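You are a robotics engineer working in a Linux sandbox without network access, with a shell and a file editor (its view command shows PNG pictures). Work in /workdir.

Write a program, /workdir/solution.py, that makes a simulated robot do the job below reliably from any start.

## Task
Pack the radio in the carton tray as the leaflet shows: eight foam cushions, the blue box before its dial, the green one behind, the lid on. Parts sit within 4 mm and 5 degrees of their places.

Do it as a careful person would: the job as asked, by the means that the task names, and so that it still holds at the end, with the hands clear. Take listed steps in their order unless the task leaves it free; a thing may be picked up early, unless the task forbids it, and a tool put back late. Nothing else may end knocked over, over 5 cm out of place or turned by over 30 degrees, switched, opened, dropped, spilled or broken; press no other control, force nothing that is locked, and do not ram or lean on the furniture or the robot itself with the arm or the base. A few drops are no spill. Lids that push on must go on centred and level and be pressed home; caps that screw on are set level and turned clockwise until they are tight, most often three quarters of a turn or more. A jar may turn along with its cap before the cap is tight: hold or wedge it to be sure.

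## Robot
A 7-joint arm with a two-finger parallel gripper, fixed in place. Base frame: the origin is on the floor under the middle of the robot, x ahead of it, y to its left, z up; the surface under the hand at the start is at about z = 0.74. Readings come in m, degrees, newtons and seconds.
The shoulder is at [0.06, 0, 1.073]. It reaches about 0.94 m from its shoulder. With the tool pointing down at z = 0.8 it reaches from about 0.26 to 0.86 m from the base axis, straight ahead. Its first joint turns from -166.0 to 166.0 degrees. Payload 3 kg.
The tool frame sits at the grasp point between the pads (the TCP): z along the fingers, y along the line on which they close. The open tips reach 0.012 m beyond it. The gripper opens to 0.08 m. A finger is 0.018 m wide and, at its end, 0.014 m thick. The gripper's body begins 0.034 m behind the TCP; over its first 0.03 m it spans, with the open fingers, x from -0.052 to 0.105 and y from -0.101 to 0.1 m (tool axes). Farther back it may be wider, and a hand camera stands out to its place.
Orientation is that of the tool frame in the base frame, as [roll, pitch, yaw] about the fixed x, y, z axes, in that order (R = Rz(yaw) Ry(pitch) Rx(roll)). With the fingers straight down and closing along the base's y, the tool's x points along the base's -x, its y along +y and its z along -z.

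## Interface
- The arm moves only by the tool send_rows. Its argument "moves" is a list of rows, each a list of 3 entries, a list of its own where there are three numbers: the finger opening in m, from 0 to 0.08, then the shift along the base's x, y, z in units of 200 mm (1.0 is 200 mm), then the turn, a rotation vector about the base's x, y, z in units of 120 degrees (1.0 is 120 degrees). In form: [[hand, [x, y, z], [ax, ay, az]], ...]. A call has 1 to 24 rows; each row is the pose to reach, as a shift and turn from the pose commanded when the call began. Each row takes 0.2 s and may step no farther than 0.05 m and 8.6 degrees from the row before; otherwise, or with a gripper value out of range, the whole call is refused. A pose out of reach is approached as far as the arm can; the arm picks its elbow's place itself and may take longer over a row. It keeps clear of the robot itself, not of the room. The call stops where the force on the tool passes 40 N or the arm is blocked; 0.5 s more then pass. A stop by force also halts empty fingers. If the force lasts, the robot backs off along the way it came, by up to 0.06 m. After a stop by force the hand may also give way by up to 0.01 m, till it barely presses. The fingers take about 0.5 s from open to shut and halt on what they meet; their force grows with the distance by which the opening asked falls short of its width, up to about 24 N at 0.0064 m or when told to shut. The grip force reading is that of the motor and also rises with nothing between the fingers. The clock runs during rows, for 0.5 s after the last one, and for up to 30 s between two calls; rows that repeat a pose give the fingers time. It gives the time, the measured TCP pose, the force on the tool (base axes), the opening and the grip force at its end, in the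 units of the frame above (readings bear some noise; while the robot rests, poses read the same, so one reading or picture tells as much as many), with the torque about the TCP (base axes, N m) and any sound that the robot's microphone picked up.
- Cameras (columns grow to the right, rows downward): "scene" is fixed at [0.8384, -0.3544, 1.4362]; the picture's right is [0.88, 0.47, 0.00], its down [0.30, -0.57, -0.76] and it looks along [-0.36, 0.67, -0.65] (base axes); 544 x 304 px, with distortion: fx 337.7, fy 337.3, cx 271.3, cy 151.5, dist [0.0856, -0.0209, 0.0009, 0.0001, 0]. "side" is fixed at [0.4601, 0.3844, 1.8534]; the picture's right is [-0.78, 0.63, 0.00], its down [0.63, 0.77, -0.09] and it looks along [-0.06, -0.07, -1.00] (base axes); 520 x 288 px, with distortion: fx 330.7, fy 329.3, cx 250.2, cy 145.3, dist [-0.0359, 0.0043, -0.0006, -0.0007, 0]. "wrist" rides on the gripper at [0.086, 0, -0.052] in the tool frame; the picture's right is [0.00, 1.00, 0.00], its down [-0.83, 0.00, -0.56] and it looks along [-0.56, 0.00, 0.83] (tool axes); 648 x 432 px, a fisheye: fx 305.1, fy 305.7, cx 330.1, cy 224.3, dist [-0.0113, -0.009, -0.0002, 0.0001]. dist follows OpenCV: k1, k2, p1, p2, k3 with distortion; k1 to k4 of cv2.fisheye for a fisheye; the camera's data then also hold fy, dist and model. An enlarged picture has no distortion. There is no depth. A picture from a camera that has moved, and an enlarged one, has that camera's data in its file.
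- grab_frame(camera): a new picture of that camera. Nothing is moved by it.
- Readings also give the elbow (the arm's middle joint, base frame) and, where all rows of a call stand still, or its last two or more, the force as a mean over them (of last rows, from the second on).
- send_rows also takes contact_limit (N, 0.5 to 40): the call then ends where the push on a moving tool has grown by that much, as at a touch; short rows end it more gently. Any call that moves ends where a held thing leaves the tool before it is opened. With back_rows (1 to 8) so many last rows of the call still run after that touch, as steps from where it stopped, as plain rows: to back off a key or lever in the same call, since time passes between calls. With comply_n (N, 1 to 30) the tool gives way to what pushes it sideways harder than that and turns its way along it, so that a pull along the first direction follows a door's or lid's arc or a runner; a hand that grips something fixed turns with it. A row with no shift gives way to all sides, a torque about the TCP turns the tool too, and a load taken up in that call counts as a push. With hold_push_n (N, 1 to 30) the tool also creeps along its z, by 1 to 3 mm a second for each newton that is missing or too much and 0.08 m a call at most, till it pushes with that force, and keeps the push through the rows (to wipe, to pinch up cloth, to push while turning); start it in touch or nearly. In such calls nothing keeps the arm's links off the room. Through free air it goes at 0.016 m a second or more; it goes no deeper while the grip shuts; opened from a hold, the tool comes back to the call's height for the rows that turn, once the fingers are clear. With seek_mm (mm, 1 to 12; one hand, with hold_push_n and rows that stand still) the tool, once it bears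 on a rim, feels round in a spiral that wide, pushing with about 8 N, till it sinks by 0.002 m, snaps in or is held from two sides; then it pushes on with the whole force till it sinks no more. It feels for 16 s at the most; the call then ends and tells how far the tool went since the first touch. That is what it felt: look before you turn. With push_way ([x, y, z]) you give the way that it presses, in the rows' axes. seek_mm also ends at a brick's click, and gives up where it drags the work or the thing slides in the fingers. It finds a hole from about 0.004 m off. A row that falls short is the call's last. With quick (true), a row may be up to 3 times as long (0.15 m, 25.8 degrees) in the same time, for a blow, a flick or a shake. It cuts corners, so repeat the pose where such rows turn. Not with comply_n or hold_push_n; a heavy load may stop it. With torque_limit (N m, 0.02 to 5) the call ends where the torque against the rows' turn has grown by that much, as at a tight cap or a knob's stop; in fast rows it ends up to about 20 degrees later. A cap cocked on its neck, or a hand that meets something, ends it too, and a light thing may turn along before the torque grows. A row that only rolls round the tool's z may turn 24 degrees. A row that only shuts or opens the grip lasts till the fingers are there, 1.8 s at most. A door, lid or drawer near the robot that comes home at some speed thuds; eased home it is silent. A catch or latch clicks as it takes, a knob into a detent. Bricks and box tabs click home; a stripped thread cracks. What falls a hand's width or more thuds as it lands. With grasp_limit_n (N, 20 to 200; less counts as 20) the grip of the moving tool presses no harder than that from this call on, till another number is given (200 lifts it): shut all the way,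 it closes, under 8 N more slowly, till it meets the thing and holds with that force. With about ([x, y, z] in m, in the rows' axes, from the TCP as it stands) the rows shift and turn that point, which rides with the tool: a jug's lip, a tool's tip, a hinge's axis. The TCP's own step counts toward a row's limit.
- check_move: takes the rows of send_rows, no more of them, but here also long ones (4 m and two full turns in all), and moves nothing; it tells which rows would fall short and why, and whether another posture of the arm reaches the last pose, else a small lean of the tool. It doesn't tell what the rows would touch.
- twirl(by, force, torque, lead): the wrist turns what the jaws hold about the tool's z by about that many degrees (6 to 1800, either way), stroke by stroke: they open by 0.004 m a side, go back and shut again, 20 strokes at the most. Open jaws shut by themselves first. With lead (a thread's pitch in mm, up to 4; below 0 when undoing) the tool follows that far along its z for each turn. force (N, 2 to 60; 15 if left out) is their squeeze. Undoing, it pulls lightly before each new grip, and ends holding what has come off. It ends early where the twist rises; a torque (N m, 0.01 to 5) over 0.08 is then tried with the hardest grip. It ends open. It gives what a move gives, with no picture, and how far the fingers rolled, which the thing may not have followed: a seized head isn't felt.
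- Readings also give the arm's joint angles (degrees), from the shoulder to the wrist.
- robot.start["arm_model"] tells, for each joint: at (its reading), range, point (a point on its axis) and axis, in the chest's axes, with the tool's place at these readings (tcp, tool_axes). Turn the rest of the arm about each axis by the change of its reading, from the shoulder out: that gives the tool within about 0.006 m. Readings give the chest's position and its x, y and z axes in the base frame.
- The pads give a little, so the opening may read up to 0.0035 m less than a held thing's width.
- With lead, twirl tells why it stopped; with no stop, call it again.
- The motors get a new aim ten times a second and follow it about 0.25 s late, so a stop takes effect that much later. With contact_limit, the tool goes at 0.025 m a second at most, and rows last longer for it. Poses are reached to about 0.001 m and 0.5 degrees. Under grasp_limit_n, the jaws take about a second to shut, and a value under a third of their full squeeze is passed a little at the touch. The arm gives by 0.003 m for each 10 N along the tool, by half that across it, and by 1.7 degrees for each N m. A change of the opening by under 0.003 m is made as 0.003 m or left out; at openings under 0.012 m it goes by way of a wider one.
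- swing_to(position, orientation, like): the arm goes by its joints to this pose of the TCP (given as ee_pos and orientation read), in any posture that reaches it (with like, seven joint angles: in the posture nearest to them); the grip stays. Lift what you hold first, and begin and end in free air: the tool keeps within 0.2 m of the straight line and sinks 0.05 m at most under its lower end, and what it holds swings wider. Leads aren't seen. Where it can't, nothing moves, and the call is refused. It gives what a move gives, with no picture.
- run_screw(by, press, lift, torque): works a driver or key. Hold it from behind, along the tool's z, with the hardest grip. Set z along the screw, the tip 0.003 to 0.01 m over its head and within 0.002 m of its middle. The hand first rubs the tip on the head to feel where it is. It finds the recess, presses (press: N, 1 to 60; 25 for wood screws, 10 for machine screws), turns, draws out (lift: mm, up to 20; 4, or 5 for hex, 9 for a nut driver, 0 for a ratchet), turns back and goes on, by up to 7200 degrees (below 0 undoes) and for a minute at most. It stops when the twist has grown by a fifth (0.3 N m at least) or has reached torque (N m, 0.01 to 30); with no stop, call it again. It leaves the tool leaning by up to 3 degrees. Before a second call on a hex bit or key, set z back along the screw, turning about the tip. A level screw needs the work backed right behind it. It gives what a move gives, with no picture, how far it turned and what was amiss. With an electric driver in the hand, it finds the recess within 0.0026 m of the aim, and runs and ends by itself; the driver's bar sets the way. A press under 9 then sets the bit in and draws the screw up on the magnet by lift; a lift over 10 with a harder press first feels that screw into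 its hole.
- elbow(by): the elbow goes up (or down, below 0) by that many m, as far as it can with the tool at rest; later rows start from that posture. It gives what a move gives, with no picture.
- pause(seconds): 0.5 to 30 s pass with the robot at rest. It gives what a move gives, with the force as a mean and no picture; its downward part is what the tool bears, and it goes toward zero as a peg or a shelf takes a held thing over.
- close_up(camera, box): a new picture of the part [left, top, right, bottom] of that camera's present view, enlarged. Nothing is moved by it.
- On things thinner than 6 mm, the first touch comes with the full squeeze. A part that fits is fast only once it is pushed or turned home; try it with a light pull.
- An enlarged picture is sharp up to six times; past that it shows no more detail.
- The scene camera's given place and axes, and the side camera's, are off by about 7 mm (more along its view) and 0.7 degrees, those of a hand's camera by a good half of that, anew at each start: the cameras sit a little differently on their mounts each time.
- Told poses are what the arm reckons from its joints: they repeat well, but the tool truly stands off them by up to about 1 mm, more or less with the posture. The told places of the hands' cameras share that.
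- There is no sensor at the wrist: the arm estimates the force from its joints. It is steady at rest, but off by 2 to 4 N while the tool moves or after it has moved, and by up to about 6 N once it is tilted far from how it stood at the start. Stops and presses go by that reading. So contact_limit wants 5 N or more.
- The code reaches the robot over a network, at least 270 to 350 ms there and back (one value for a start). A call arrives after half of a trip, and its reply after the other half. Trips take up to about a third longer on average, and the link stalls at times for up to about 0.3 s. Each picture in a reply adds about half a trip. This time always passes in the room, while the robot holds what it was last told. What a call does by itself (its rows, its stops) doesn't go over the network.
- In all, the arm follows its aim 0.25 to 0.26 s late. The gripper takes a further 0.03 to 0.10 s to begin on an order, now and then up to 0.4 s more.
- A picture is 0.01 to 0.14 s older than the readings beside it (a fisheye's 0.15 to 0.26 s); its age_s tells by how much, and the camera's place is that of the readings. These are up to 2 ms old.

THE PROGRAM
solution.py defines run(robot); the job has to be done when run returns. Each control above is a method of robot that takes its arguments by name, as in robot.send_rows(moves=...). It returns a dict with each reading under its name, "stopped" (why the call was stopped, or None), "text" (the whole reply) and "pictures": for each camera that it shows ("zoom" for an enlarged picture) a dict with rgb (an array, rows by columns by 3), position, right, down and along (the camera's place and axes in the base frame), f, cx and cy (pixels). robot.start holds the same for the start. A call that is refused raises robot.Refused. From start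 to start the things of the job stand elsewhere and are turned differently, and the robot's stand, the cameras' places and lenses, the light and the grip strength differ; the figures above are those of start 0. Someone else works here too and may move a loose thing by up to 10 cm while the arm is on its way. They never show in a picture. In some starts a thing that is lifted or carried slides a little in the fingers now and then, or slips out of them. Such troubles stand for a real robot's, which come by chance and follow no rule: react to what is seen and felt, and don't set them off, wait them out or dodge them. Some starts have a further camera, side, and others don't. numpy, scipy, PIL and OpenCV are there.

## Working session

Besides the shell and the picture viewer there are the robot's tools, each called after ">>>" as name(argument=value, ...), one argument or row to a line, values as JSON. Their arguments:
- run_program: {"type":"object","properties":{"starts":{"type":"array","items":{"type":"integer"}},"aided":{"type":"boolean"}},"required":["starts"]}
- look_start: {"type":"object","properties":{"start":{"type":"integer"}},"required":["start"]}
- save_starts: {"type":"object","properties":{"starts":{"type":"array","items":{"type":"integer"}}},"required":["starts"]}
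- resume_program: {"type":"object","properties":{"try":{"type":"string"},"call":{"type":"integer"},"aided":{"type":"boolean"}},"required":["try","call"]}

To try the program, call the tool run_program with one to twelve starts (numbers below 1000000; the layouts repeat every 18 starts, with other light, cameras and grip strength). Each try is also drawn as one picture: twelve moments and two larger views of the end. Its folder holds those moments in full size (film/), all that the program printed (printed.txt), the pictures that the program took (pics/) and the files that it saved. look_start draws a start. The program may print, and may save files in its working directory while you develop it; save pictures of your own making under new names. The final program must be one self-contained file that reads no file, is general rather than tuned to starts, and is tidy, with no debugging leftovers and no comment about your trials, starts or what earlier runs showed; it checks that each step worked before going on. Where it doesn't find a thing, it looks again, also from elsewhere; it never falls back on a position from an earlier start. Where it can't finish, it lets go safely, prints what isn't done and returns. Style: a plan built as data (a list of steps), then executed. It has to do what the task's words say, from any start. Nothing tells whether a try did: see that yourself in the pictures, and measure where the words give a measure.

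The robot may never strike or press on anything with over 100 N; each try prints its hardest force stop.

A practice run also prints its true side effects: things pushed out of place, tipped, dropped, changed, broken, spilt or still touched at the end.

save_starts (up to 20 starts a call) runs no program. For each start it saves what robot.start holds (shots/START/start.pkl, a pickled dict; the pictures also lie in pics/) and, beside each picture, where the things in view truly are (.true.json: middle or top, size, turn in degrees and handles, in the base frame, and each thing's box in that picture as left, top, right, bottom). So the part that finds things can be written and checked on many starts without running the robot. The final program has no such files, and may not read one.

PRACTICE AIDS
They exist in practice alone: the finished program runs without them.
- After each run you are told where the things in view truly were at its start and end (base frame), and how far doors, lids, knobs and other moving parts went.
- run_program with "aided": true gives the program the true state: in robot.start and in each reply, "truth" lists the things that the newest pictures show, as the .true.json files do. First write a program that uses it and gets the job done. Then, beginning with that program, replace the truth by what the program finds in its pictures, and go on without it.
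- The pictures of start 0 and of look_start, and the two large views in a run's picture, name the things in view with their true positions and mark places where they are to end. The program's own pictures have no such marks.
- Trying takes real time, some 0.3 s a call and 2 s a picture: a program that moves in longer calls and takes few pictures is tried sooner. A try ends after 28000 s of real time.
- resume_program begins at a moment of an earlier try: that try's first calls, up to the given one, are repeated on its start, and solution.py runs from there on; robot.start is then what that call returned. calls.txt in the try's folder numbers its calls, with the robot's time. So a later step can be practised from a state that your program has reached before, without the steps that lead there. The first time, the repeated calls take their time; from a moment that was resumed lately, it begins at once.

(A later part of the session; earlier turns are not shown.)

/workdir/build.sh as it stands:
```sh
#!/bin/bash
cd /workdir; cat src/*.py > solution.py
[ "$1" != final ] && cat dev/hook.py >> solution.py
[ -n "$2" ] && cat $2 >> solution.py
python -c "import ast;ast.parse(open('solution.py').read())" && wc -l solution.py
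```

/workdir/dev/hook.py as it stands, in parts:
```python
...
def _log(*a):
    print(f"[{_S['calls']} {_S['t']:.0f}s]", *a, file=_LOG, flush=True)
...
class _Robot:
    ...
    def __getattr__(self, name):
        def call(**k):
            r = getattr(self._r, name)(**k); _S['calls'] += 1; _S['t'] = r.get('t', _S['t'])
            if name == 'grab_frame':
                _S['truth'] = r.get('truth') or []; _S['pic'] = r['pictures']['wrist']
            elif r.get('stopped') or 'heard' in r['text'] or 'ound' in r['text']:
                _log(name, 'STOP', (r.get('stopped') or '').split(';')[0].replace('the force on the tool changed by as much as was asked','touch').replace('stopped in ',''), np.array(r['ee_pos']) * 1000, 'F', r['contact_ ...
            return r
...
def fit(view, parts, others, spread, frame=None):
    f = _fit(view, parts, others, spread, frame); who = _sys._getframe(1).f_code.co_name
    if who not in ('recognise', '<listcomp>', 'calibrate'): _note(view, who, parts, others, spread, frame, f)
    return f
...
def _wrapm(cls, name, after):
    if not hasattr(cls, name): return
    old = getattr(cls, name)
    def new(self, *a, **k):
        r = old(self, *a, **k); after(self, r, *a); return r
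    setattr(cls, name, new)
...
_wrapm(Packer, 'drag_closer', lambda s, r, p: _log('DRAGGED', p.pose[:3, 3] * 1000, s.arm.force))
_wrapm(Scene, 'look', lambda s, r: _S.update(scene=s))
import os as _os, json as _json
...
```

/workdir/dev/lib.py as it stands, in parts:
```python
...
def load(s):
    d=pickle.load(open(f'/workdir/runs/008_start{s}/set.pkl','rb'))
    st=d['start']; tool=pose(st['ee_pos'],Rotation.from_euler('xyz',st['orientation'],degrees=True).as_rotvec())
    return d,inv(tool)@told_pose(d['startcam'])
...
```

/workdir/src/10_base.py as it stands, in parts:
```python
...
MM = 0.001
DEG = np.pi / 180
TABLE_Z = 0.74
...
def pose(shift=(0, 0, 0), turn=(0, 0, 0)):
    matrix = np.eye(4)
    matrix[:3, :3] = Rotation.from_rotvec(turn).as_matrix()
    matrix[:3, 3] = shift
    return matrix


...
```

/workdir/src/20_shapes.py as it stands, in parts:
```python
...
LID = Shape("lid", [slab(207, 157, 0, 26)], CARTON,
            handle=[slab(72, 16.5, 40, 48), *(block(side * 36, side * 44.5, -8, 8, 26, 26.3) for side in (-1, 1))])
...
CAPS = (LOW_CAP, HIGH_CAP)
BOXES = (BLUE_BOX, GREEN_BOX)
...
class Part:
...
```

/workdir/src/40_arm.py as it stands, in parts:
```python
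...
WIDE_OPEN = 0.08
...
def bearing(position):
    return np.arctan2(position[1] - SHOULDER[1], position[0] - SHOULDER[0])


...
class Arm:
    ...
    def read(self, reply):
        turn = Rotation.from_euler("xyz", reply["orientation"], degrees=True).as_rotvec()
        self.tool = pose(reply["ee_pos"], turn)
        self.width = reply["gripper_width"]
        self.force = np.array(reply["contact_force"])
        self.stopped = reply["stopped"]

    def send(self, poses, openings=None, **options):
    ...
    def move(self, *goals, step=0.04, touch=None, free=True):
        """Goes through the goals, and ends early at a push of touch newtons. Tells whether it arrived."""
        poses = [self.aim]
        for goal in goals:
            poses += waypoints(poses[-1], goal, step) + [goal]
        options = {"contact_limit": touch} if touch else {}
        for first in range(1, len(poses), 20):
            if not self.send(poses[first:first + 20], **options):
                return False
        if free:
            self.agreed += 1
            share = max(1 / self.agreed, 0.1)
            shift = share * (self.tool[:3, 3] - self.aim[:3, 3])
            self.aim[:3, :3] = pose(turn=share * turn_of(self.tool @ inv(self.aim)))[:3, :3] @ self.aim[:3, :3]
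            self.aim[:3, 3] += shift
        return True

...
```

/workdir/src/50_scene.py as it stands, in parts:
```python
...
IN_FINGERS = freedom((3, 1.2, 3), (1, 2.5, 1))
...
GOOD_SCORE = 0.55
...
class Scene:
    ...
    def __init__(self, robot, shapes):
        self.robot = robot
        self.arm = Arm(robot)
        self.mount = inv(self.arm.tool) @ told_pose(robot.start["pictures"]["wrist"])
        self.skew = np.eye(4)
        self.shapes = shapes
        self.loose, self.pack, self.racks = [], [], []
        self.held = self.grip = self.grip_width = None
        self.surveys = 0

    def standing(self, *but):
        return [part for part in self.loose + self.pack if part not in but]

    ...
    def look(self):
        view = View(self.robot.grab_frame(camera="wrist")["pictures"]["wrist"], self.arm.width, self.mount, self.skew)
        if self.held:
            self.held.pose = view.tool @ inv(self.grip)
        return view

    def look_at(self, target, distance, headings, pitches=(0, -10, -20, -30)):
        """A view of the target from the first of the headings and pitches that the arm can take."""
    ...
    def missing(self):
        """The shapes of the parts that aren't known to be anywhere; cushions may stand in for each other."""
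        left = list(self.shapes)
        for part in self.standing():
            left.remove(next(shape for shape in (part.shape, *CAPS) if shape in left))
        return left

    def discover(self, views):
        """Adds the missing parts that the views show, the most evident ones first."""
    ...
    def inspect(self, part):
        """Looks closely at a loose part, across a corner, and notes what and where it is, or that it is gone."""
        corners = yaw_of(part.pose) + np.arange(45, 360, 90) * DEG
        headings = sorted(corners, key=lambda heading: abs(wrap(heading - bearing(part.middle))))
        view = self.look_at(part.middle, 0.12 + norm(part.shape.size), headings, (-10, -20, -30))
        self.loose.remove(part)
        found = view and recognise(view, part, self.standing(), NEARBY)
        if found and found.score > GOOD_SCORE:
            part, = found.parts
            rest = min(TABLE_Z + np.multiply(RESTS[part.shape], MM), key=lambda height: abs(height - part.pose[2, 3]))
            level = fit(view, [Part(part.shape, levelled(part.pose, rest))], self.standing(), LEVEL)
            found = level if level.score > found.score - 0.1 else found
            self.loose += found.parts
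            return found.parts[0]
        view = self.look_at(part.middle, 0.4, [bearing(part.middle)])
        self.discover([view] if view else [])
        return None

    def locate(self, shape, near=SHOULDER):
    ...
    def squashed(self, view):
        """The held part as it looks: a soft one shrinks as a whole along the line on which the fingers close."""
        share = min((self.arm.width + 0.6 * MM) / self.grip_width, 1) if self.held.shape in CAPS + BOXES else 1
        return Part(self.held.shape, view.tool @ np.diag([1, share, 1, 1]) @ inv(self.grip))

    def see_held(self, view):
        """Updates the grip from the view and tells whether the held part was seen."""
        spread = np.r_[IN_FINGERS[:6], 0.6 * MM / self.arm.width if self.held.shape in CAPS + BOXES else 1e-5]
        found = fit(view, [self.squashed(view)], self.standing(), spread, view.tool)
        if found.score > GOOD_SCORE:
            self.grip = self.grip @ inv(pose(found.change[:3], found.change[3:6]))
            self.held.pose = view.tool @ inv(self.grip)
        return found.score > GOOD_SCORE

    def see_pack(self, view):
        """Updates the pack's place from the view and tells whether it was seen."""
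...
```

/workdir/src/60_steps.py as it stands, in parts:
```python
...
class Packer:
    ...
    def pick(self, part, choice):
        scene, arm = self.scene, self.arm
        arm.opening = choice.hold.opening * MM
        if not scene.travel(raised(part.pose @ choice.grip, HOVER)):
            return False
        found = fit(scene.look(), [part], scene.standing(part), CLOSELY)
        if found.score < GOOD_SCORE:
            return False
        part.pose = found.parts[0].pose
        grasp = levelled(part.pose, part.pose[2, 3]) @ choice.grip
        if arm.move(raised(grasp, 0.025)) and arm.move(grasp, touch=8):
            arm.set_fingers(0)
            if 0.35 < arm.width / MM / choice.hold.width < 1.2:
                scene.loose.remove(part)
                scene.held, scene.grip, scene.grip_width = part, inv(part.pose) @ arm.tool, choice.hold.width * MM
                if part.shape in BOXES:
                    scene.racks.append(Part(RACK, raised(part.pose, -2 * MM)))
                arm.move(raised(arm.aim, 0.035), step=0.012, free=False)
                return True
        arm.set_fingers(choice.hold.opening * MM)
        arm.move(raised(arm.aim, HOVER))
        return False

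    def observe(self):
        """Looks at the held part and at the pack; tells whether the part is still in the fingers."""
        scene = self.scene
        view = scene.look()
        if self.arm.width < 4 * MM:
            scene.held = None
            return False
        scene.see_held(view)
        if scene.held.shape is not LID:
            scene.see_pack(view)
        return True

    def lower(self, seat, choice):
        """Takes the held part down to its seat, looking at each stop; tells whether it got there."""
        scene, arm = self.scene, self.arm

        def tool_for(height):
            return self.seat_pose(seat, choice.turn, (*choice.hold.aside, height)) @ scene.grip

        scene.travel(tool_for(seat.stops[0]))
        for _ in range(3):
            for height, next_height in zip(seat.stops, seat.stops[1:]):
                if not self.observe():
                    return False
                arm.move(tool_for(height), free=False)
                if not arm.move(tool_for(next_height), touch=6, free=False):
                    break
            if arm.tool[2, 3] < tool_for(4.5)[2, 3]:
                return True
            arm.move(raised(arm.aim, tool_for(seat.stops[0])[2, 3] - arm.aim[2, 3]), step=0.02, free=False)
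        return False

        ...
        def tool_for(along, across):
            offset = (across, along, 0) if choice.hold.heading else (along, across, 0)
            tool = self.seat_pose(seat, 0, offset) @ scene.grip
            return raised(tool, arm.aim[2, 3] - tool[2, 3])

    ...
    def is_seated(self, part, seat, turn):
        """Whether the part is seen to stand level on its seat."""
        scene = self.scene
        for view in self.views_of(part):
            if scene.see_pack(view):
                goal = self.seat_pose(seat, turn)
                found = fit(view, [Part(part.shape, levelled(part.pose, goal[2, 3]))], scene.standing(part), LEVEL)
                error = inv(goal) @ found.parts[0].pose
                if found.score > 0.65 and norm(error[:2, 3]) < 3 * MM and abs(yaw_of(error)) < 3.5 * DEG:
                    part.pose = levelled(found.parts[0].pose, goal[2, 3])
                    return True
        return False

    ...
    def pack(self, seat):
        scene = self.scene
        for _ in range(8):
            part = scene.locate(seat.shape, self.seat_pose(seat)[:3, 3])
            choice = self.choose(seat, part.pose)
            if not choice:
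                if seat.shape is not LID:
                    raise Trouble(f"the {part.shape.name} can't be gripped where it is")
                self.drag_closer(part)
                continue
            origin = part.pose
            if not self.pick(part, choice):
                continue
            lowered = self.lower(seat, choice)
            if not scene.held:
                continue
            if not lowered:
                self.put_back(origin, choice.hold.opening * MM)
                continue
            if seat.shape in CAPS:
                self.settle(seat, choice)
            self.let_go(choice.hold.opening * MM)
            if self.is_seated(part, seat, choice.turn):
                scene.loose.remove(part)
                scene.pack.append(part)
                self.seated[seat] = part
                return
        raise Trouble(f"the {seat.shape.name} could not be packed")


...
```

```bash
cd /workdir; ls runs; awk '/STEP 4/{p=1} p' runs/018_start0/log.txt | cut -c1-220 | head -70
```

```text
002_start0
003_start0
004_start0
005_start0
006_start0
008_start0
008_start15
008_start19
008_start2
008_start22
008_start7
009_start0
010_start0
011_start0
012_start0
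013_start0
013_start7
014_start0
014_start7
015_start0
015_start7
016_start0
016_start7
017_start7
018_start0
018_start7
[79 186s] STEP 4 low cushion 4
[81 192s]   v26 inspect lowx1 0.74/188 moved [ 3.4 -3.8  2.2][ 0.1  0.3 -0.2] vs [ 0.7 -0.5 -0. ] yaw 0.7 tilt 0.3/0
[81 192s]   v26 inspect lowx1 0.74/188 moved [ 0.1 -0.  -0.1][ 0.   0.  -0.1] vs [ 0.6 -0.5 -0.1] yaw 0.6 tilt 0.0/0
[81 192s] CHOOSE low (-71.3, 46.3, 3.7, 270) (90, 'head -81 pitch 0')
[83 196s]   v27 pick lowx1 0.83/130 moved [-0.1  0.8 -0.1][0.1 0.  0.3] vs [ 1.1  0.2 -0.2] yaw 0.9 tilt 0.1/0
[86 201s] fingers 0 -> 9.2 F [-0.9  0.4 -0.1]
[88 205s] send_rows STOP row 6: the held thing left the tool [233.3 480.5 841.2] F [-0.4, 1.9, -0.9] T [0.02, 0.02, 0.09] w 0.0 []
[89 205s] lower False [-227.4  124.5   47.6][  0.3   0.2 -22.6] [-0.4  1.9 -0.9]
[103 234s] discover [('radio', [567, 146]), ('lid', [760, 227]), ('high', [329, 634]), ('high', [193, 622]), ('high', [392, 570]), ('blue box', [683, 47]), ('high', [259, 559]), ('green box', [717, 12]), ('low', [199, 52
[109 275s]   v36 inspect lowx1 0.73/185 moved [-1.7  1.3  2.6][ 0.2  0.2 -0.1] vs [ 0.6 -0.4  0.2] yaw 0.5 tilt 0.3/0
[109 275s]   v36 inspect lowx1 0.73/185 moved [ 0.  -0.   0.1][ 0.  0. -0.] vs [ 0.5 -0.3  0.1] yaw 0.5 tilt 0.1/0
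[109 275s] CHOOSE low (-71.3, 46.3, 3.7, 270) (90, 'head -52 pitch 0')
[115 285s]   v37 inspect lowx1 0.74/185 moved [-0.3 -0.  -0.4][ 0.1  0.2 -0. ] vs [ 0.3 -0.3 -0.4] yaw 0.5 tilt 0.3/0
[115 285s]   v37 inspect lowx1 0.74/185 moved [ 0.2 -0.1 -0.2][ 0.  0. -0.] vs [ 0.3 -0.4 -0.2] yaw 0.5 tilt 0.1/0
[115 285s] CHOOSE low (-71.3, 46.3, 3.7, 270) (90, 'head -52 pitch 0')
[121 295s]   v38 inspect lowx1 0.73/185 moved [0.  0.1 0.2][ 0.2 -0.  -0.1] vs [ 0.3 -0.4  0. ] yaw 0.4 tilt 0.2/0
[121 295s]   v38 inspect lowx1 0.73/185 moved [-0.  -0.1 -0. ][ 0.1 -0.   0. ] vs [ 0.3 -0.4 -0. ] yaw 0.4 tilt 0.1/0
[121 295s] CHOOSE low (-71.3, 46.3, 3.7, 270) (90, 'head -52 pitch 0')
[127 305s]   v39 inspect lowx1 0.74/185 moved [-0.   0.2  0. ][0.1 0.1 0.1] vs [ 0.3 -0.3  0. ] yaw 0.5 tilt 0.2/0
[127 305s]   v39 inspect lowx1 0.73/185 moved [-0. -0. -0.][0.1 0.  0. ] vs [ 0.3 -0.2 -0. ] yaw 0.5 tilt 0.1/0
[127 305s] CHOOSE low (-71.3, 46.3, 3.7, 270) (90, 'head -52 pitch 0')
[133 315s]   v40 inspect lowx1 0.73/185 moved [ 0.2 -0.  -0.2][ 0.1  0.1 -0. ] vs [ 0.5 -0.4 -0.2] yaw 0.5 tilt 0.2/0
[133 315s]   v40 inspect lowx1 0.73/185 moved [ 0.1 -0.1 -0.1][ 0.  0. -0.] vs [ 0.5 -0.5 -0.1] yaw 0.5 tilt 0.1/0
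[133 315s] CHOOSE low (-71.3, 46.3, 3.7, 270) (90, 'head -52 pitch 0')
[139 325s]   v41 inspect lowx1 0.73/185 moved [0.1 0.3 0.1][ 0.1  0.  -0.1] vs [ 0.7 -0.3 -0.1] yaw 0.4 tilt 0.1/0
[139 325s]   v41 inspect lowx1 0.73/185 moved [ 0. -0. -0.][0. 0. 0.] vs [ 0.7 -0.3 -0. ] yaw 0.4 tilt 0.0/0
[139 325s] CHOOSE low (-71.3, 46.3, 3.7, 270) (90, 'head -52 pitch 0')
[145 334s]   v42 inspect lowx1 0.74/185 moved [-0.3 -0.1 -0.1][0.2 0.  0.1] vs [ 0.4 -0.4 -0.1] yaw 0.6 tilt 0.2/0
[145 334s]   v42 inspect lowx1 0.74/185 moved [ 0.  -0.1 -0.1][ 0.1 -0.   0. ] vs [ 0.4 -0.4 -0.1] yaw 0.6 tilt 0.1/0
[145 334s] CHOOSE low (-71.3, 46.3, 3.7, 270) (90, 'head -52 pitch 0')
[146 337s] END real 281 cpu 67
```

```bash
cd /workdir; awk '/STEP 7/{p=1} /STEP 9/{p=0} p' runs/018_start7/log.txt | cut -c1-200; echo ...; awk '/STEP 13/{p=1} p' runs/018_start7/log.txt | cut -c1-200
```

```text
[116 254s] STEP 7 blue box
[119 261s]   v36 inspect blue boxx1 0.82/129 moved [5.  2.9 4.8][-0.1 -0.   0.7] vs [-1.6 -0.3  0.5] yaw 0.4 tilt 0.1/0
[119 261s]   v36 inspect blue boxx1 0.82/129 moved [ 0.2 -0.2  0.2][-0.   0.   0.1] vs [-1.3 -0.3  0.2] yaw 0.5 tilt 0.0/0
[119 261s] CHOOSE blue box (0, -64.5, -18, 0) (0, 'head -5 pitch -5')
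[121 265s]   v37 pick blue boxx1 0.92/89 moved [ 0.  -0.1  0.1][ 0.  -0.   0.2] vs [-1.2 -0.4  0.3] yaw 0.7 tilt 0.0/0
[124 270s] fingers 0 -> 13.6 F [ 0.3  0.2 -0.3]
[127 277s]   v38 see_held blue boxx1 0.90/78 moved [-0.1  0.5 -0.3][ 0.2  0.1 -0.1]0 
[127 277s]   v38 see_pack trayx6 0.85/253 moved [0.5 0.  0.1][-0.1 -0.   0.1]-0 vs [-0.1 -0.3 -0.1] yaw 0.4 tilt 0.1/0
[130 283s]   v39 see_held blue boxx1 0.89/73 moved [ 1.2  0.1 -1.1][-0.1  0.8  0. ]-2 
[130 283s]   v39 see_pack trayx6 0.79/247 moved [-0.2  0.2  0.3][ 0.  0. -0.]-0 vs [-0.5 -0.2  0.1] yaw 0.4 tilt 0.0/0
[132 287s] send_rows STOP row 2: touch [643.7 338.9 866.1] F [-0.3, 0.6, 1.1] T [-0.13, 0.12, 0.11] w 0.0134 []
[132 287s] lower True [0.4 0.2 2.2][ 0.1  0.1 -0.3] [-0.3  0.6  1.1]
[133 289s] fingers 27 -> 27.5 F [-0.3  0.5  0.4]
[135 290s]   v40 see_pack trayx6 0.80/253 moved [ 0.  -0.2  0. ][ 0.  0. -0.]-0 vs [-0.4 -0.3 -0.2] yaw 0.3 tilt 0.0/0
[135 290s]   v40 is_seated blue boxx1 0.84/74 moved [ 3.4 -0.3 -0.2][0.1 0.  0.2] vs [-0.9  0.  -0.5] yaw 0.0 tilt 0.1/0
[138 297s]   v41 see_pack trayx6 0.75/309 moved [-0.2  0.4 -0.3][0.1 0.1 0.1]0 vs [-0.7 -0.1 -0.5] yaw 0.4 tilt 0.1/0
[138 297s]   v41 is_seated blue boxx1 0.87/78 moved [ 2.9 -0.2 -0. ][-0.   0.1 -0.3] vs [-1.4  0.  -0.3] yaw -0.5 tilt 0.1/0
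[140 301s]   v42 see_pack trayx6 0.78/334 moved [ 0.2 -0.4  0. ][ 0.1  0.2 -0. ]-0 vs [-0.4 -0.4 -0.2] yaw 0.4 tilt 0.2/0
[140 301s]   v42 is_seated blue boxx1 0.82/101 moved [ 3.2 -0.6  0.1][-0.  -0.   0.1] vs [-1.  -0.2 -0.2] yaw -0.1 tilt 0.0/0
[140 301s] SEATED blue box False [0.3 0.5 2.1][ 0.1  0.1 -0.3]
[142 304s]   v43 inspect blue boxx1 0.82/94 moved [ 2.5 -1.  -1.9][-0.6 -0.1  0.1] vs [-1.6 -0.5 -0.2] yaw -0.1 tilt 0.4/0
[142 304s]   v43 inspect blue boxx1 0.83/94 moved [ 0.4  0.9 -0. ][-0. -0. -0.] vs [-1.5  0.1 -0.3] yaw -0.2 tilt 0.1/0
[142 304s] CHOOSE blue box (0, -64.5, -18, 0) (0, 'head -46 pitch 0')
[144 308s]   v44 pick blue boxx1 0.83/77 moved [ 1.1 -0.3 -0.2][0. 0. 0.] vs [-0.4  0.3 -0.5] yaw -0.2 tilt 0.0/0
[147 313s] fingers 0 -> 13.4 F [-0.5 -0.2 -1.4]
[150 318s]   v45 see_held blue boxx1 0.89/77 moved [ 1.3  0.7 -1.1][ 0.2 -0.2  0. ]0 
[150 318s]   v45 see_pack trayx6 0.85/248 moved [ 0.1  0.3 -0.1][-0. -0.  0.]-0 vs [-0.4 -0.1 -0.3] yaw 0.4 tilt 0.1/0
[153 324s]   v46 see_held blue boxx1 0.90/72 moved [ 0.2  0.1 -0.3][0.  0.3 0. ]-0 
[153 324s]   v46 see_pack trayx6 0.85/258 moved [-0.1 -0.2  0.3][ 0.  0. -0.]-0 vs [-0.3 -0.3  0.1] yaw 0.4 tilt 0.0/0
[155 328s] lower True [0.3 0.2 1.3][ 0.   0.1 -0.3] [-0.9  0.1  2.1]
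[156 330s] fingers 27 -> 27.5 F [-0.5  0.2 -2.1]
[158 332s]   v47 see_pack trayx6 0.86/261 moved [-0.2 -0.1  0.3][0.1 0.  0. ]-0 vs [-0.5 -0.5  0.1] yaw 0.4 tilt 0.1/0
[158 332s]   v47 is_seated blue boxx1 0.82/72 moved [ 1.2 -0.3 -0.3][ 0. -0.  0.] vs [-0.5  0.1 -0.6] yaw 0.9 tilt 0.0/0
[158 332s] SEATED blue box True [2.  0.1 0. ][ 0.   0.  -0.3]
[158 332s] STEP 8 green box
[160 336s]   v48 inspect green boxx1 0.81/129 moved [ 6.9 -1.3  4.4][-1.4 -1.3  4.3] vs [ 2.9 -0.4 -1.4] yaw 2.2 tilt 2.2/0
[160 336s]   v48 inspect green boxx1 0.77/129 moved [-3.4  4.5 -0.2][-0.1  0.1 -1.5] vs [-0.5  0.3 -0.2] yaw 0.6 tilt 0.1/0
[160 336s] CHOOSE green box (0, 64.5, -18, 180) (0, 'head -3 pitch -15')
[162 340s]   v49 pick green boxx1 0.91/89 moved [-0.3 -0.   0.1][-0.  -0.1 -0.1] vs [-0.8 -0.  -0.1] yaw 0.5 tilt 0.1/0
[165 346s] fingers 0 -> 13.3 F [-0.6  1.1 -0.7]
[167 351s] send_rows STOP row 14: the held thing left the tool [ 674.8  293.2 1008.4] F [0.7, 0.5, -2.3] T [-0.05, 0.08, 0.03] w 0.0 ['heard: thud']
[168 351s] lower False [   6.5 -185.4  141.5][-0.4  0.3  3.6] [ 0.7  0.5 -2.3]
[183 384s] discover [('lid', [926, 179]), ('high', [323, 626]), ('high', [530, 594]), ('high', [395, 570]), ('high', [454, 649]), ('green box', [701, 252])] missing []
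[186 397s]   v58 inspect green boxx1 0.80/129 moved [ 0.5 -1.2 -3.5][0.2 0.3 0. ] vs [ 0.5 -0.1 -2.2] yaw 0.7 tilt 0.3/0
[186 397s]   v58 inspect green boxx1 0.75/129 moved [-1.8  1.9 -1.1][-0.2 -0.  -1.1] vs [-2.5  0.7  2.6] yaw -0.4 tilt 0.2/0
[186 397s] CHOOSE green box (0, 64.5, -18, 180) (0, 'head -33 pitch 0')
[188 401s]   v59 pick green boxx1 0.78/89 moved [ 0.9 -1.2 -0.7][ 0.  -0.   0.2] vs [-1.1  0.2  2. ] yaw -0.2 tilt 0.2/0
[191 406s] fingers 0 -> 13.1 F [-0.3  1.1 -1.6]
[194 412s]   v60 see_held green boxx1 0.90/76 moved [ 0.1 -0.2  6.8][-0.3  0.2 -0.6]1 
[194 412s]   v60 see_pack trayx7 0.84/306 moved [ 0.7 -0.   0.1][ 0.  -0.1 -0.1]-0 vs [ 0.2 -0.2 -0.1] yaw 0.3 tilt 0.1/0
[197 418s]   v61 see_held green boxx1 0.80/72 moved [ 0.5  0.  -1.1][0.1 1.2 0. ]-1 
[197 418s]   v61 see_pack trayx7 0.84/307 moved [ 0.6 -0.1  0.2][-0.  -0.1  0.1]0 vs [ 0.8  0.  -0. ] yaw 0.4 tilt 0.1/0
[199 422s] send_rows STOP row 2: the held thing left the tool [580.7 452.  875.1] F [-0.6, 1.5, 1.1] T [-0.37, 0.06, 0.16] w 0.0 []
[201 424s] lower False [  0.6  -0.1 115.7][-0.2  0.   0.1] [-0.4  1.3 -2.2]
[215 459s] discover [('lid', [926, 179]), ('high', [323, 626]), ('high', [530, 594]), ('high', [395, 570]), ('high', [454, 649]), ('green box', [584, 454])] missing []
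[218 472s]   v69 inspect green boxx1 0.85/50 moved [ 0.1 -1.8  0.1][-0.5 -0.4  0.1] vs [ 0.2 -0.4 -0.6] yaw -0.0 tilt 0.8/0
[218 472s]   v69 inspect green boxx1 0.83/51 moved [-0.7  1.2 -0. ][-0.  -0.   0.2] vs [-0.3 -0.1 -0.3] yaw 0.2 tilt 0.0/0
[218 472s] CHOOSE green box (0, 64.5, -18, 180) (0, 'head -57 pitch 0')
[220 476s]   v70 pick green boxx1 0.88/81 moved [ 0.8 -0.8 -0.2][-0.1 -0.  -0.3] vs [ 0.7 -0.4 -0.6] yaw -0.1 tilt 0.1/0
[223 482s] fingers 0 -> 13.1 F [ 0.   1.1 -0.5]
[226 486s]   v71 see_held green boxx1 0.92/76 moved [ 1.1 -0.5 -1.5][-0.7 -0.  -0.3]1 
[226 486s]   v71 see_pack trayx7 0.86/310 moved [-0.1 -0.4  0.1][-0.1 -0.1 -0. ]-0 vs [ 0.9 -0.4 -0.1] yaw 0.4 tilt 0.2/0
[229 492s]   v72 see_held green boxx1 0.87/72 moved [ 1.  -0.  -0.7][0.1 0.4 0.1]-0 
[229 492s]   v72 see_pack trayx7 0.83/307 moved [0.1 0.2 0.4][-0.1 -0.2  0.2]0 vs [ 0.9 -0.2  0.2] yaw 0.6 tilt 0.2/0
[231 497s] send_rows STOP row 2: touch [583.  451.7 864.3] F [-1.4, 1.2, 0.0] T [-0.38, -0.06, 0.12] w 0.0131 []
[231 497s] lower True [ 0.2 -0.7  2.1][-0.1  0.2 -0.1] [-1.4  1.2  0. ]
[232 498s] fingers 27 -> 27.2 F [-1.6  1.4 -0.4]
[234 500s]   v73 see_pack trayx7 0.86/350 moved [-0.1 -0.1  0.3][-0.1 -0.2 -0.1]0 vs [ 0.8 -0.3  0.1] yaw 0.5 tilt 0.2/0
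[234 500s]   v73 is_seated green boxx1 0.90/78 moved [ 3.2 -0.5 -0.5][-0.1 -0.  -0.1] vs [ 0.7  0.5 -0.8] yaw 0.0 tilt 0.1/0
[236 504s]   v74 see_pack trayx7 0.78/347 moved [-0.3  0.1  0.3][-0.1  0.1 -0.1]0 vs [ 0.5 -0.4  0.1] yaw 0.4 tilt 0.2/0
[236 504s]   v74 is_seated green boxx1 0.89/79 moved [ 1.9 -0.7 -0. ][ 0.   0.  -0.2] vs [-0.3 -0.3 -0.3] yaw -0.0 tilt 0.0/0
[236 504s] SEATED green box True [ 2.3 -1.5  0. ][ 0.   0.  -0.1]
...
[322 700s] STEP 13 check the pack
[328 714s]   v91 review radiox5 0.82/424 moved [ 0.  -0.1  0.3][-0.1 -0.2  0.4]0 vs [-0.3  0.3  0.2] yaw 0.3 tilt 0.2/0
[328 714s]   v91 review highx1 0.84/92 moved [ 0.2 -0.  -0.2][-0.1 -0.   0.4] vs [ 0.6 -0.2 -0.4] yaw -15.3 tilt 0.3/90
[328 714s]   v91 review highx1 0.85/91 moved [-0.3 -0.5 -0.1][-0.   0.  -1.4] vs [-0.6  0.2  0.3] yaw -26.1 tilt 0.2/90
[328 714s]   v91 review highx1 0.75/91 moved [0.1 0.1 0.1][-0.   0.   0.5] vs [-0.4 -0.3  0.3] yaw -28.2 tilt 0.2/90
[328 714s]   v91 review highx1 0.85/93 moved [-0.2 -0.2 -0. ][0. 0. 0.] vs [-1.  -0.6 -0.3] yaw -18.7 tilt 0.2/90
[328 714s]   v92 review radiox5 0.83/425 moved [-0.1 -0.1  0.4][-0.   0.1  0.4]-0 vs [-0.7  0.2  0.3] yaw 0.2 tilt 0.1/0
[328 714s]   v92 review highx1 0.81/84 moved [-0.   0.1 -0.2][0.  0.1 0.1] vs [ 0.1 -0.3  0.1] yaw -15.7 tilt 0.1/90
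[328 714s]   v92 review highx1 0.89/78 moved [-0.3 -0.7 -0.1][-0. -0. -1.] vs [-0.8  0.2 -0.1] yaw -25.8 tilt 0.1/90
[328 714s]   v92 review highx1 0.81/93 moved [ 0.1  0.  -0.1][-0.  0.  0.] vs [-0.6 -0.2 -0.1] yaw -28.8 tilt 0.1/90
[328 714s]   v92 review highx1 0.78/107 moved [ 0.1 -0.3  0. ][-0.1  0.  -0. ] vs [-1.1 -0.9  0.2] yaw -18.8 tilt 0.2/90
[328 714s]   v93 review radiox5 0.81/430 moved [-0.2 -0.3  0.4][-0.1  0.   0.4]-0 vs [-0.7 -0.1  0.3] yaw 0.3 tilt 0.1/0
[328 714s]   v93 review highx1 0.81/93 moved [-0.1  0.2  0.2][-0.   0.1  0. ] vs [ 0.1 -0.5  0.4] yaw -15.7 tilt 0.2/90
[328 714s]   v93 review highx1 0.82/95 moved [-0.5 -0.5 -0.2][ 0.   0.  -1.3] vs [-0.8 -0.3 -0.1] yaw -26.1 tilt 0.2/90
[328 714s]   v93 review highx1 0.87/92 moved [ 0.1 -0.2 -0.3][-0.  -0.   0.4] vs [-0.7 -0.4 -0.3] yaw -28.4 tilt 0.1/90
[328 714s]   v93 review highx1 0.76/94 moved [0.2 0.1 0.1][-0.   0.1 -0.4] vs [-0.7 -1.1  0.3] yaw -19.2 tilt 0.1/90
[328 714s] STEP 14 lid
[331 724s]   v94 inspect lidx1 0.75/201 moved [ 6.2 -5.6  3.9][0.  0.1 0.6] vs [-0.6  0.2 -0.7] yaw 0.6 tilt 0.2/0
[331 724s]   v94 inspect lidx1 0.75/201 moved [ 0.2  0.2 -0.3][0. 0. 0.] vs [-0.8  0.2 -0.3] yaw 0.6 tilt 0.0/0
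[331 724s] CHOOSE lid (0, 0, 84.7, 0) None
[333 730s] send_rows STOP row 1: touch [838.5 191.6 787.1] F [-1.0, -0.1, 1.2] T [0.02, 0.02, 0.08] w 0.0 []
[335 735s] DRAGGED [846.3 191.1 748.7] [-0.4 -0.3 -1.5]
[337 738s]   v95 inspect lidx1 0.74/201 moved [-1.5 -1.3  0.2][-0.3  0.2  0.1] vs [-0.9  0.8 -0. ] yaw 0.7 tilt 0.4/0
[337 738s]   v95 inspect lidx1 0.74/201 moved [0.1 0.2 0.1][-0.1  0.1  0. ] vs [-1.   0.7  0.1] yaw 0.8 tilt 0.1/0
[337 738s] CHOOSE lid (0, 0, 84.7, 0) (0, 'head -108 pitch -20')
[339 743s]   v96 pick lidx1 0.82/106 moved [0.3 0.5 0.1][ 0.1 -0.1 -0.1] vs [-1.5  0.6  0.2] yaw 0.7 tilt 0.0/0
[342 748s] fingers 0 -> 15.4 F [-0.5 -0.5  0.9]
[345 755s]   v97 see_held lidx1 0.73/84 moved [-0.1  1.   0. ][ 0.2 -0.1 -0.1]0 vs [-0.3 -0.   0.3] yaw 0.0 tilt 0.3/0
[347 759s] send_rows STOP row 3: touch [612.5 393.8 893.5] F [0.5, 0.1, -1.9] T [0.05, -0.09, 0.25] w 0.0154 []
[347 759s] lower True [-0.8  0.3  1.8][ 0.3 -0.  -0.1] [ 0.5  0.1 -1.9]
[348 760s] fingers 36 -> 36.3 F [ 0.6 -0.1 -2.6]
[350 762s]   v98 see_pack trayx12 0.00/0 moved [0. 0. 0.][0. 0. 0.]0 vs [ 0.6 -0.6 -0.2] yaw 0.1 tilt 0.0/0
[353 770s]   v99 see_pack trayx12 0.00/0 moved [0. 0. 0.][0. 0. 0.]0 vs [ 0.6 -0.6 -0.2] yaw 0.1 tilt 0.0/0
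[355 774s]   v100 see_pack trayx12 0.61/143 moved [ 1.8 -0.3  0.1][-0.  -0.  -1.6]-0 vs [ 2.3 -0.  -0.1] yaw -1.5 tilt 0.0/0
[355 774s]   v100 is_seated lidx1 0.74/176 moved [0.3 0.2 1. ][-0.  0.  0.] vs [-0.9 -0.2 -0.6] yaw 0.2 tilt 0.0/0
[355 774s] SEATED lid True [1.3 0.2 0. ][0.  0.  1.5]
[355 774s] END real 663 cpu 66
```

```bash
cd /workdir; ls runs/018_start0 runs/018_start7; sed -n 86,122p runs/018_start0/calls.txt | cut -c1-260; cat runs/018_start7/printed.txt | head
```

```text
runs/018_start0:
calls.txt
film
film.png
log.txt
pics
printed.txt
solution.py
state0.pkl
state1.pkl
state2.pkl
state3.pkl
state4.pkl
views.pkl

runs/018_start7:
calls.txt
film
film.png
log.txt
pics
printed.txt
solution.py
state0.pkl
state1.pkl
state10.pkl
state11.pkl
state12.pkl
state13.pkl
state14.pkl
state2.pkl
state3.pkl
state4.pkl
state5.pkl
state6.pkl
state7.pkl
state8.pkl
state9.pkl
views.pkl
86 201.4 s send_rows
87 203.1 s send_rows
88 205.2 s send_rows
89 205.6 s grab_frame
90 210.7 s send_rows
91 211.1 s grab_frame
92 214.8 s send_rows
93 215.1 s grab_frame
94 218.8 s send_rows
95 219.2 s grab_frame
96 222.9 s send_rows
97 223.3 s grab_frame
98 226.8 s send_rows
99 227.2 s grab_frame
100 230.5 s send_rows
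101 230.9 s grab_frame
102 234.2 s send_rows
103 234.6 s grab_frame
104 265.7 s send_rows
105 269.2 s send_rows
106 270.9 s send_rows
107 272.4 s send_rows
108 274.7 s send_rows
109 275.0 s grab_frame
110 277.9 s send_rows
111 279.4 s send_rows
112 280.9 s send_rows
113 282.4 s send_rows
114 284.9 s send_rows
115 285.2 s grab_frame
116 287.7 s send_rows
117 289.2 s send_rows
118 290.8 s send_rows
119 292.3 s send_rows
120 294.8 s send_rows
121 295.2 s grab_frame
122 297.7 s send_rows
```

```bash
cd /workdir; cat > solution.py <<'E'
def run(robot):
    print(robot.start['text'])
E
```

```text
(no output)
```

>>> resume_program(
  try="018_start0",
  call=110,
)

```text
start 0: the program ran to its end; ended at 278 s after 0 calls; force stops 0; side effects: none; picture: runs/019_start0/film.png
truly, at the start (base frame, m): shallow carton tray middle [0.51, 0.381, 0.757], turned 83.0 degrees; foam cushion cap middle [0.125, 0.545, 0.777], turned -43.0 degrees; foam cushion cap middle [0.192, 0.483, 0.777], turned 47.0 degrees; foam cushion cap middle [0.26, 0.421, 0.777], turned 137.0 degrees; foam cushion cap middle [0.328, 0.494, 0.777], turned -133.0 degrees; foam cushion cap middle [0.26, 0.556, 0.777], turned 179.0 degrees; foam cushion cap middle [0.193, 0.619, 0.777], turned -87.0 degrees; foam cushion cap middle [0.328, 0.63, 0.777], turned 5.0 degrees; foam cushion cap middle [0.396, 0.567, 0.777], turned 91.0 degrees; red table radio middle [0.565, 0.143, 0.802], turned 37.0 degrees; blue lead box middle [0.682, 0.042, 0.811], turned 44.0 degrees; green aerial box middle [0.712, 0.01, 0.811], turned 44.0 degrees; carton lid with a handle middle [0.757, 0.224, 0.773], turned -46.0 degrees; board for foam cushions middle [0.274, 0.571, 0.744], turned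 -43.0 degrees; leaflet for the packed radio middle [0.694, 0.586, 0.873], turned -46.0 degrees
truly, at the end (base frame, m): shallow carton tray middle [0.509, 0.379, 0.757], turned 83.0 degrees; foam cushion cap middle [0.197, 0.526, 0.777], turned -20.0 degrees; foam cushion cap middle [0.472, 0.455, 0.772], turned -97.0 degrees; foam cushion cap middle [0.563, 0.443, 0.772], turned 173.0 degrees; foam cushion cap middle [0.546, 0.303, 0.772], turned 83.0 degrees; foam cushion cap middle [0.26, 0.556, 0.777], turned -177.0 degrees; foam cushion cap middle [0.193, 0.619, 0.777], turned -88.0 degrees; foam cushion cap middle [0.328, 0.63, 0.777], turned 2.0 degrees; foam cushion cap middle [0.396, 0.567, 0.777], turned 92.0 degrees; red table radio middle [0.565, 0.143, 0.802], turned 37.0 degrees; blue lead box middle [0.682, 0.042, 0.811], turned 44.0 degrees; green aerial box middle [0.712, 0.01, 0.811], turned 44.0 degrees; carton lid with a handle middle [0.757, 0.224, 0.773], turned -46.0 degrees; board for foam cushions middle [0.274, 0.571, 0.744], turned -43.0 degrees
t: 277.9
ee_pos: [0.2142, 0.49, 0.8898]
orientation: [176.9, 14.6, -77.7]
contact_force: [0.9, 1.7, 0.9]
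torque: [-0.19, 0.01, 0.18]
gripper_width: 0.032
gripper_force: 0.1
joint angles: [163.5, -97.1, -89.0, 134.8, -95.3, 80.8, 15.3]
elbow: [0.384, -0.0099, 1.0352]
out of reach, approached as far as the arm can: row 5 (row 5: joint 1, 2 at its end (1 is at the shoulder); short by 0.007 m and 2.0 degrees)
joints allow a turn about the tool's z of: [100.0, -220.0]
chest position: [0.0, -0.0002, 1.073]
chest axes: [[1.0, 0.0, 0.0], [0.0, 1.0, 0.0], [0.0, 0.0, 1.0]]
```

```bash
cd /workdir; cat > solution.py <<'E'
def run(robot):
    print(robot.start.keys())
    print(robot.start.get('arm_model'))
    for k in range(2):
        r=robot.elbow(by=0.4)
        print(r['text'])
    print(r.keys())
E
```

```text
(no output)
```

>>> resume_program(
  try="018_start0",
  call=110,
)

```text
start 0: the program ran to its end; ended at 281 s after 2 calls; force stops 0; side effects: none; picture: runs/020_start0/film.png
truly, at the start (base frame, m): shallow carton tray middle [0.51, 0.381, 0.757], turned 83.0 degrees; foam cushion cap middle [0.125, 0.545, 0.777], turned -43.0 degrees; foam cushion cap middle [0.192, 0.483, 0.777], turned 47.0 degrees; foam cushion cap middle [0.26, 0.421, 0.777], turned 137.0 degrees; foam cushion cap middle [0.328, 0.494, 0.777], turned -133.0 degrees; foam cushion cap middle [0.26, 0.556, 0.777], turned 179.0 degrees; foam cushion cap middle [0.193, 0.619, 0.777], turned -87.0 degrees; foam cushion cap middle [0.328, 0.63, 0.777], turned 5.0 degrees; foam cushion cap middle [0.396, 0.567, 0.777], turned 91.0 degrees; red table radio middle [0.565, 0.143, 0.802], turned 37.0 degrees; blue lead box middle [0.682, 0.042, 0.811], turned 44.0 degrees; green aerial box middle [0.712, 0.01, 0.811], turned 44.0 degrees; carton lid with a handle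 middle [0.757, 0.224, 0.773], turned -46.0 degrees; board for foam cushions middle [0.274, 0.571, 0.744], turned -43.0 degrees; leaflet for the packed radio middle [0.694, 0.586, 0.873], turned -46.0 degrees
truly, at the end (base frame, m): shallow carton tray middle [0.509, 0.379, 0.757], turned 83.0 degrees; foam cushion cap middle [0.197, 0.526, 0.777], turned -20.0 degrees; foam cushion cap middle [0.472, 0.455, 0.772], turned -97.0 degrees; foam cushion cap middle [0.563, 0.443, 0.772], turned 173.0 degrees; foam cushion cap middle [0.546, 0.303, 0.772], turned 83.0 degrees; foam cushion cap middle [0.26, 0.556, 0.777], turned -177.0 degrees; foam cushion cap middle [0.193, 0.619, 0.777], turned -88.0 degrees; foam cushion cap middle [0.328, 0.63, 0.777], turned 2.0 degrees; foam cushion cap middle [0.396, 0.567, 0.777], turned 92.0 degrees; red table radio middle [0.565, 0.143, 0.802], turned 37.0 degrees; blue lead box middle [0.682, 0.042, 0.811], turned 44.0 degrees; green aerial box middle [0.712, 0.01, 0.811], turned 44.0 degrees; carton lid with a handle middle [0.757, 0.224, 0.773], turned -46.0 degrees; board for foam cushions middle [0.274, 0.571, 0.744], turned -43.0 degrees
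dict_keys(['stopped', 'text', 't', 'ee_pos', 'orientation', 'contact_force', 'torque', 'gripper_width', 'gripper_force', 'joint angles', 'elbow', 'out of reach, approached as far as the arm can', "joints allow a turn about the tool's z of", 'chest position', 'chest axes', 'pictures', 'arm_model'])
{'at': [47.7, -7.42, 0.03, 130.16, -0.02, 57.35, 47.7], 'range': [[-164.0, 164.0], [-99.0, 99.0], [-164.0, 164.0], [6.0, 174.0], [-164.0, 164.0], [-33.0, 179.0], [-209.0, 119.0]], 'point': [[0.06, 0.0, 0.0], [0.06, 0.0, 0.0], [0.0325, -0.0302, 0.3134], [0.0876, 0.0303, 0.324], [0.3348, 0.3024, 0.1858], [0.3348, 0.3024, 0.1858], [0.3939, 0.3674, 0.0786]], 'axis': [[0.0, 0.0, 1.0], [-0.7397, 0.673, 0.0], [-0.0869, -0.0956, 0.9916], [-0.74, 0.6726, -0.0001], [0.5658, 0.6224, -0.5408], [-0.7401, 0.6725, -0.0003], [-0.0008, -0.0014, -1.0]], 'slides': [False, False, False, False, False, False, False], 'tcp': [0.3938, 0.3672, -0.0214], 'tool_axes': [[-1.0, -0.0006, 0.0008], [-0.0006, 1.0, -0.0014], [-0.0008, -0.0014, -1.0]]}
t: 279.2
ee_pos: [0.2147, 0.4903, 0.8897]
orientation: [176.9, 14.4, -77.6]
contact_force: [0.5, 0.9, -0.2]
torque: [-0.06, 0.01, 0.14]
gripper_width: 0.032
gripper_force: 0.1
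joint angles: [163.7, -88.9, -91.0, 134.5, -90.9, 73.8, 15.6]
elbow: [0.386, -0.009, 1.0779]
out of reach, approached as far as the arm can: row 1
chest position: [0.0, -0.0002, 1.073]
chest axes: [[1.0, 0.0, 0.0], [0.0, 1.0, 0.0], [0.0, 0.0, 1.0]]
t: 280.4
ee_pos: [0.2148, 0.4903, 0.8897]
orientation: [176.9, 14.4, -77.6]
contact_force: [0.8, 1.1, -0.1]
torque: [-0.05, 0.05, 0.16]
gripper_width: 0.032
gripper_force: 0.2
joint angles: [163.7, -88.9, -91.0, 134.5, -90.9, 73.8, 15.6]
elbow: [0.386, -0.009, 1.0779]
out of reach, approached as far as the arm can: row 1
chest position: [0.0, -0.0002, 1.073]
chest axes: [[1.0, 0.0, 0.0], [0.0, 1.0, 0.0], [0.0, 0.0, 1.0]]
dict_keys(['stopped', 'text', 't', 'ee_pos', 'orientation', 'contact_force', 'torque', 'gripper_width', 'gripper_force', 'joint angles', 'elbow', 'out of reach, approached as far as the arm can', 'chest position', 'chest axes', 'pictures'])
```

```bash
cd /workdir; python -c "
import pickle
d=pickle.load(open('shots/0/start.pkl','rb'));print(d.keys());print(d['arm_model'])"; nproc; free -g
```

```text
dict_keys(['stopped', 'text', 't', 'ee_pos', 'orientation', 'contact_force', 'torque', 'gripper_width', 'gripper_force', 'joint angles', 'elbow', 'chest position', 'chest axes', 'pictures', 'arm_model'])
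{'at': [47.7, -7.42, 0.03, 130.16, -0.02, 57.35, 47.7], 'range': [[-164.0, 164.0], [-99.0, 99.0], [-164.0, 164.0], [6.0, 174.0], [-164.0, 164.0], [-33.0, 179.0], [-209.0, 119.0]], 'point': [[0.06, 0.0, 0.0], [0.06, 0.0, 0.0], [0.0325, -0.0302, 0.3134], [0.0876, 0.0303, 0.324], [0.3348, 0.3024, 0.1858], [0.3348, 0.3024, 0.1858], [0.3939, 0.3674, 0.0786]], 'axis': [[0.0, 0.0, 1.0], [-0.7397, 0.673, 0.0], [-0.0869, -0.0956, 0.9916], [-0.74, 0.6726, -0.0001], [0.5658, 0.6224, -0.5408], [-0.7401, 0.6725, -0.0003], [-0.0008, -0.0014, -1.0]], 'slides': [False, False, False, False, False, False, False], 'tcp': [0.3938, 0.3672, -0.0214], 'tool_axes': [[-1.0, -0.0006, 0.0008], [-0.0006, 1.0, -0.0014], [-0.0008, -0.0014, -1.0]]}
2
               total        used        free      shared  buff/cache   available
Mem:               3           0           3           0           0           3
Swap:              0           0           0
```

```bash
cd /workdir; python - <<'E'
import re
def sub(path, old, new, count=1):
    s=open(path).read(); assert old in s, old; open(path,'w').write(s.replace(old,new,count))
# arm: keep the elbow up
sub('src/40_arm.py','''        self.stopped = reply["stopped"]
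''','''        self.joints = np.radians(reply["joint angles"])
        self.stopped = reply["stopped"]
''')
sub('src/40_arm.py','''            if not self.send(poses[first:first + 20], **options):
                return False
''','''            if not self.send(poses[first:first + 20], **options):
                return False
            if abs(self.joints[2]) > 20 * DEG and not touch:
                self.read(self.robot.elbow(by=0.2))
''')
# differential tracking
sub('src/50_scene.py','''        return Part(self.held.shape, view.tool @ np.diag([1, share, 1, 1]) @ inv(self.grip))

    def see_held(self, view):
        """Updates the grip from the view and tells whether the held part was seen."""
        spread = np.r_[IN_FINGERS[:6], 0.6 * MM / self.arm.width if self.held.shape in CAPS + BOXES else 1e-5]
        found = fit(view, [self.squashed(view)], self.standing(), spread, view.tool)
        if found.score > GOOD_SCORE:
            self.grip = self.grip @ inv(pose(found.change[:3], found.change[3:6]))
            self.held.pose = view.tool @ inv(self.grip)
        return found.score > GOOD_SCORE
''','''        return Part(self.held.shape, view.tool @ self.illusion @ np.diag([1, share, 1, 1]) @ inv(self.grip))

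    def see_held(self, view, lifted=True):
        """Updates the grip from the view and tells whether the held part was seen.

        Until it is lifted a part can't have slid along the pads, so what looks like that is the fit's own error.
        """
        spread = np.r_[IN_FINGERS[:6], 0.6 * MM / self.arm.width if self.held.shape in CAPS + BOXES else 1e-5]
        found = fit(view, [self.squashed(view)], self.standing(), spread, view.tool)
        if found.score < GOOD_SCORE:
            return False
        change = found.change[:6]
        if not lifted:
            self.illusion = pose(change[:3] * (1, 0, 1), change[3:] * (0, 1, 0))
            change = change * (0, 1, 0, 1, 0, 1)
        self.grip = self.grip @ inv(pose(change[:3], change[3:]))
        self.held.pose = view.tool @ inv(self.grip)
        return True
''')
sub('src/50_scene.py','''        self.held = self.grip = self.grip_width = None
''','''        self.held = self.grip = self.grip_width = self.illusion = None
''')
sub('src/50_scene.py','''        view = self.look_at(part.middle, 0.4, [bearing(part.middle)])
        self.discover([view] if view else [])
        return None
''','''        self.search_round(part.middle)
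        return None

    def search_round(self, place):
        """Looks from above for the missing parts near a place where one was last known to be."""
        target = (*place[:2], TABLE_Z + 0.03)
        for turn in (0, 60, -60):
            view = self.look_at(target, 0.36, bearing(place) + (turn + np.array([0, 30, -30])) * DEG)
            self.discover([view] if view else [])
            if not self.missing():
                return
''')
sub('src/60_steps.py','''                if part.shape in BOXES:
''','''                scene.illusion = np.eye(4)
                scene.see_held(scene.look(), lifted=False)
                if part.shape in BOXES:
''')
sub('src/60_steps.py','''        view = scene.look()
        if self.arm.width < 4 * MM:
            scene.held = None
            return False
        scene.see_held(view)
''','''        if self.arm.width < 4 * MM:
            return False
        view = scene.look()
        scene.see_held(view)
''')
sub('src/60_steps.py','''            if arm.tool[2, 3] < tool_for(4.5)[2, 3]:
                return True
''','''            if arm.width < 4 * MM:
                return False
            if arm.tool[2, 3] < tool_for(4.5)[2, 3]:
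                return True
''')
sub('src/60_steps.py','''            if not scene.held:
                continue
''','''            if self.arm.width < 4 * MM:
                scene.held = None
                self.arm.opening = WIDE_OPEN / 2
                scene.search_round(self.arm.tool[:3, 3])
                continue
''')
sub('src/60_steps.py','''            if scene.see_pack(view):
                goal''','''            if part.shape is LID or scene.see_pack(view):
                goal''')
sub('dev/hook.py','''            if name == 'grab_frame':''','''            if name == 'elbow' or (name == 'send_rows' and abs(r['joint angles'][2]) > 20): _log(name, 'JOINTS', r['joint angles'], r['elbow'])
            if 'out of reach' in r['text'] and name == 'send_rows': _log('SHORT', r['ee_pos'], [l for l in r['text'].split('\\n') if 'out of reach' in l])
            if name == 'grab_frame':''')
sub('dev/hook.py','''_wrapm(Scene, 'look',''','''def _near(s, r, place):
    _log('NEAR', (place * 1000).round(), [(x['name'][:9], (np.array(x['centre']) * 1000).round().tolist(), x['tilt']) for x in _S['truth'] if norm(np.array(x['centre'][:2]) - place[:2]) < 0.12])
_wrapm(Scene, 'search_round', _near)
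_wrapm(Scene, 'look',''')
E
./build.sh
```

```text
1136 solution.py
```

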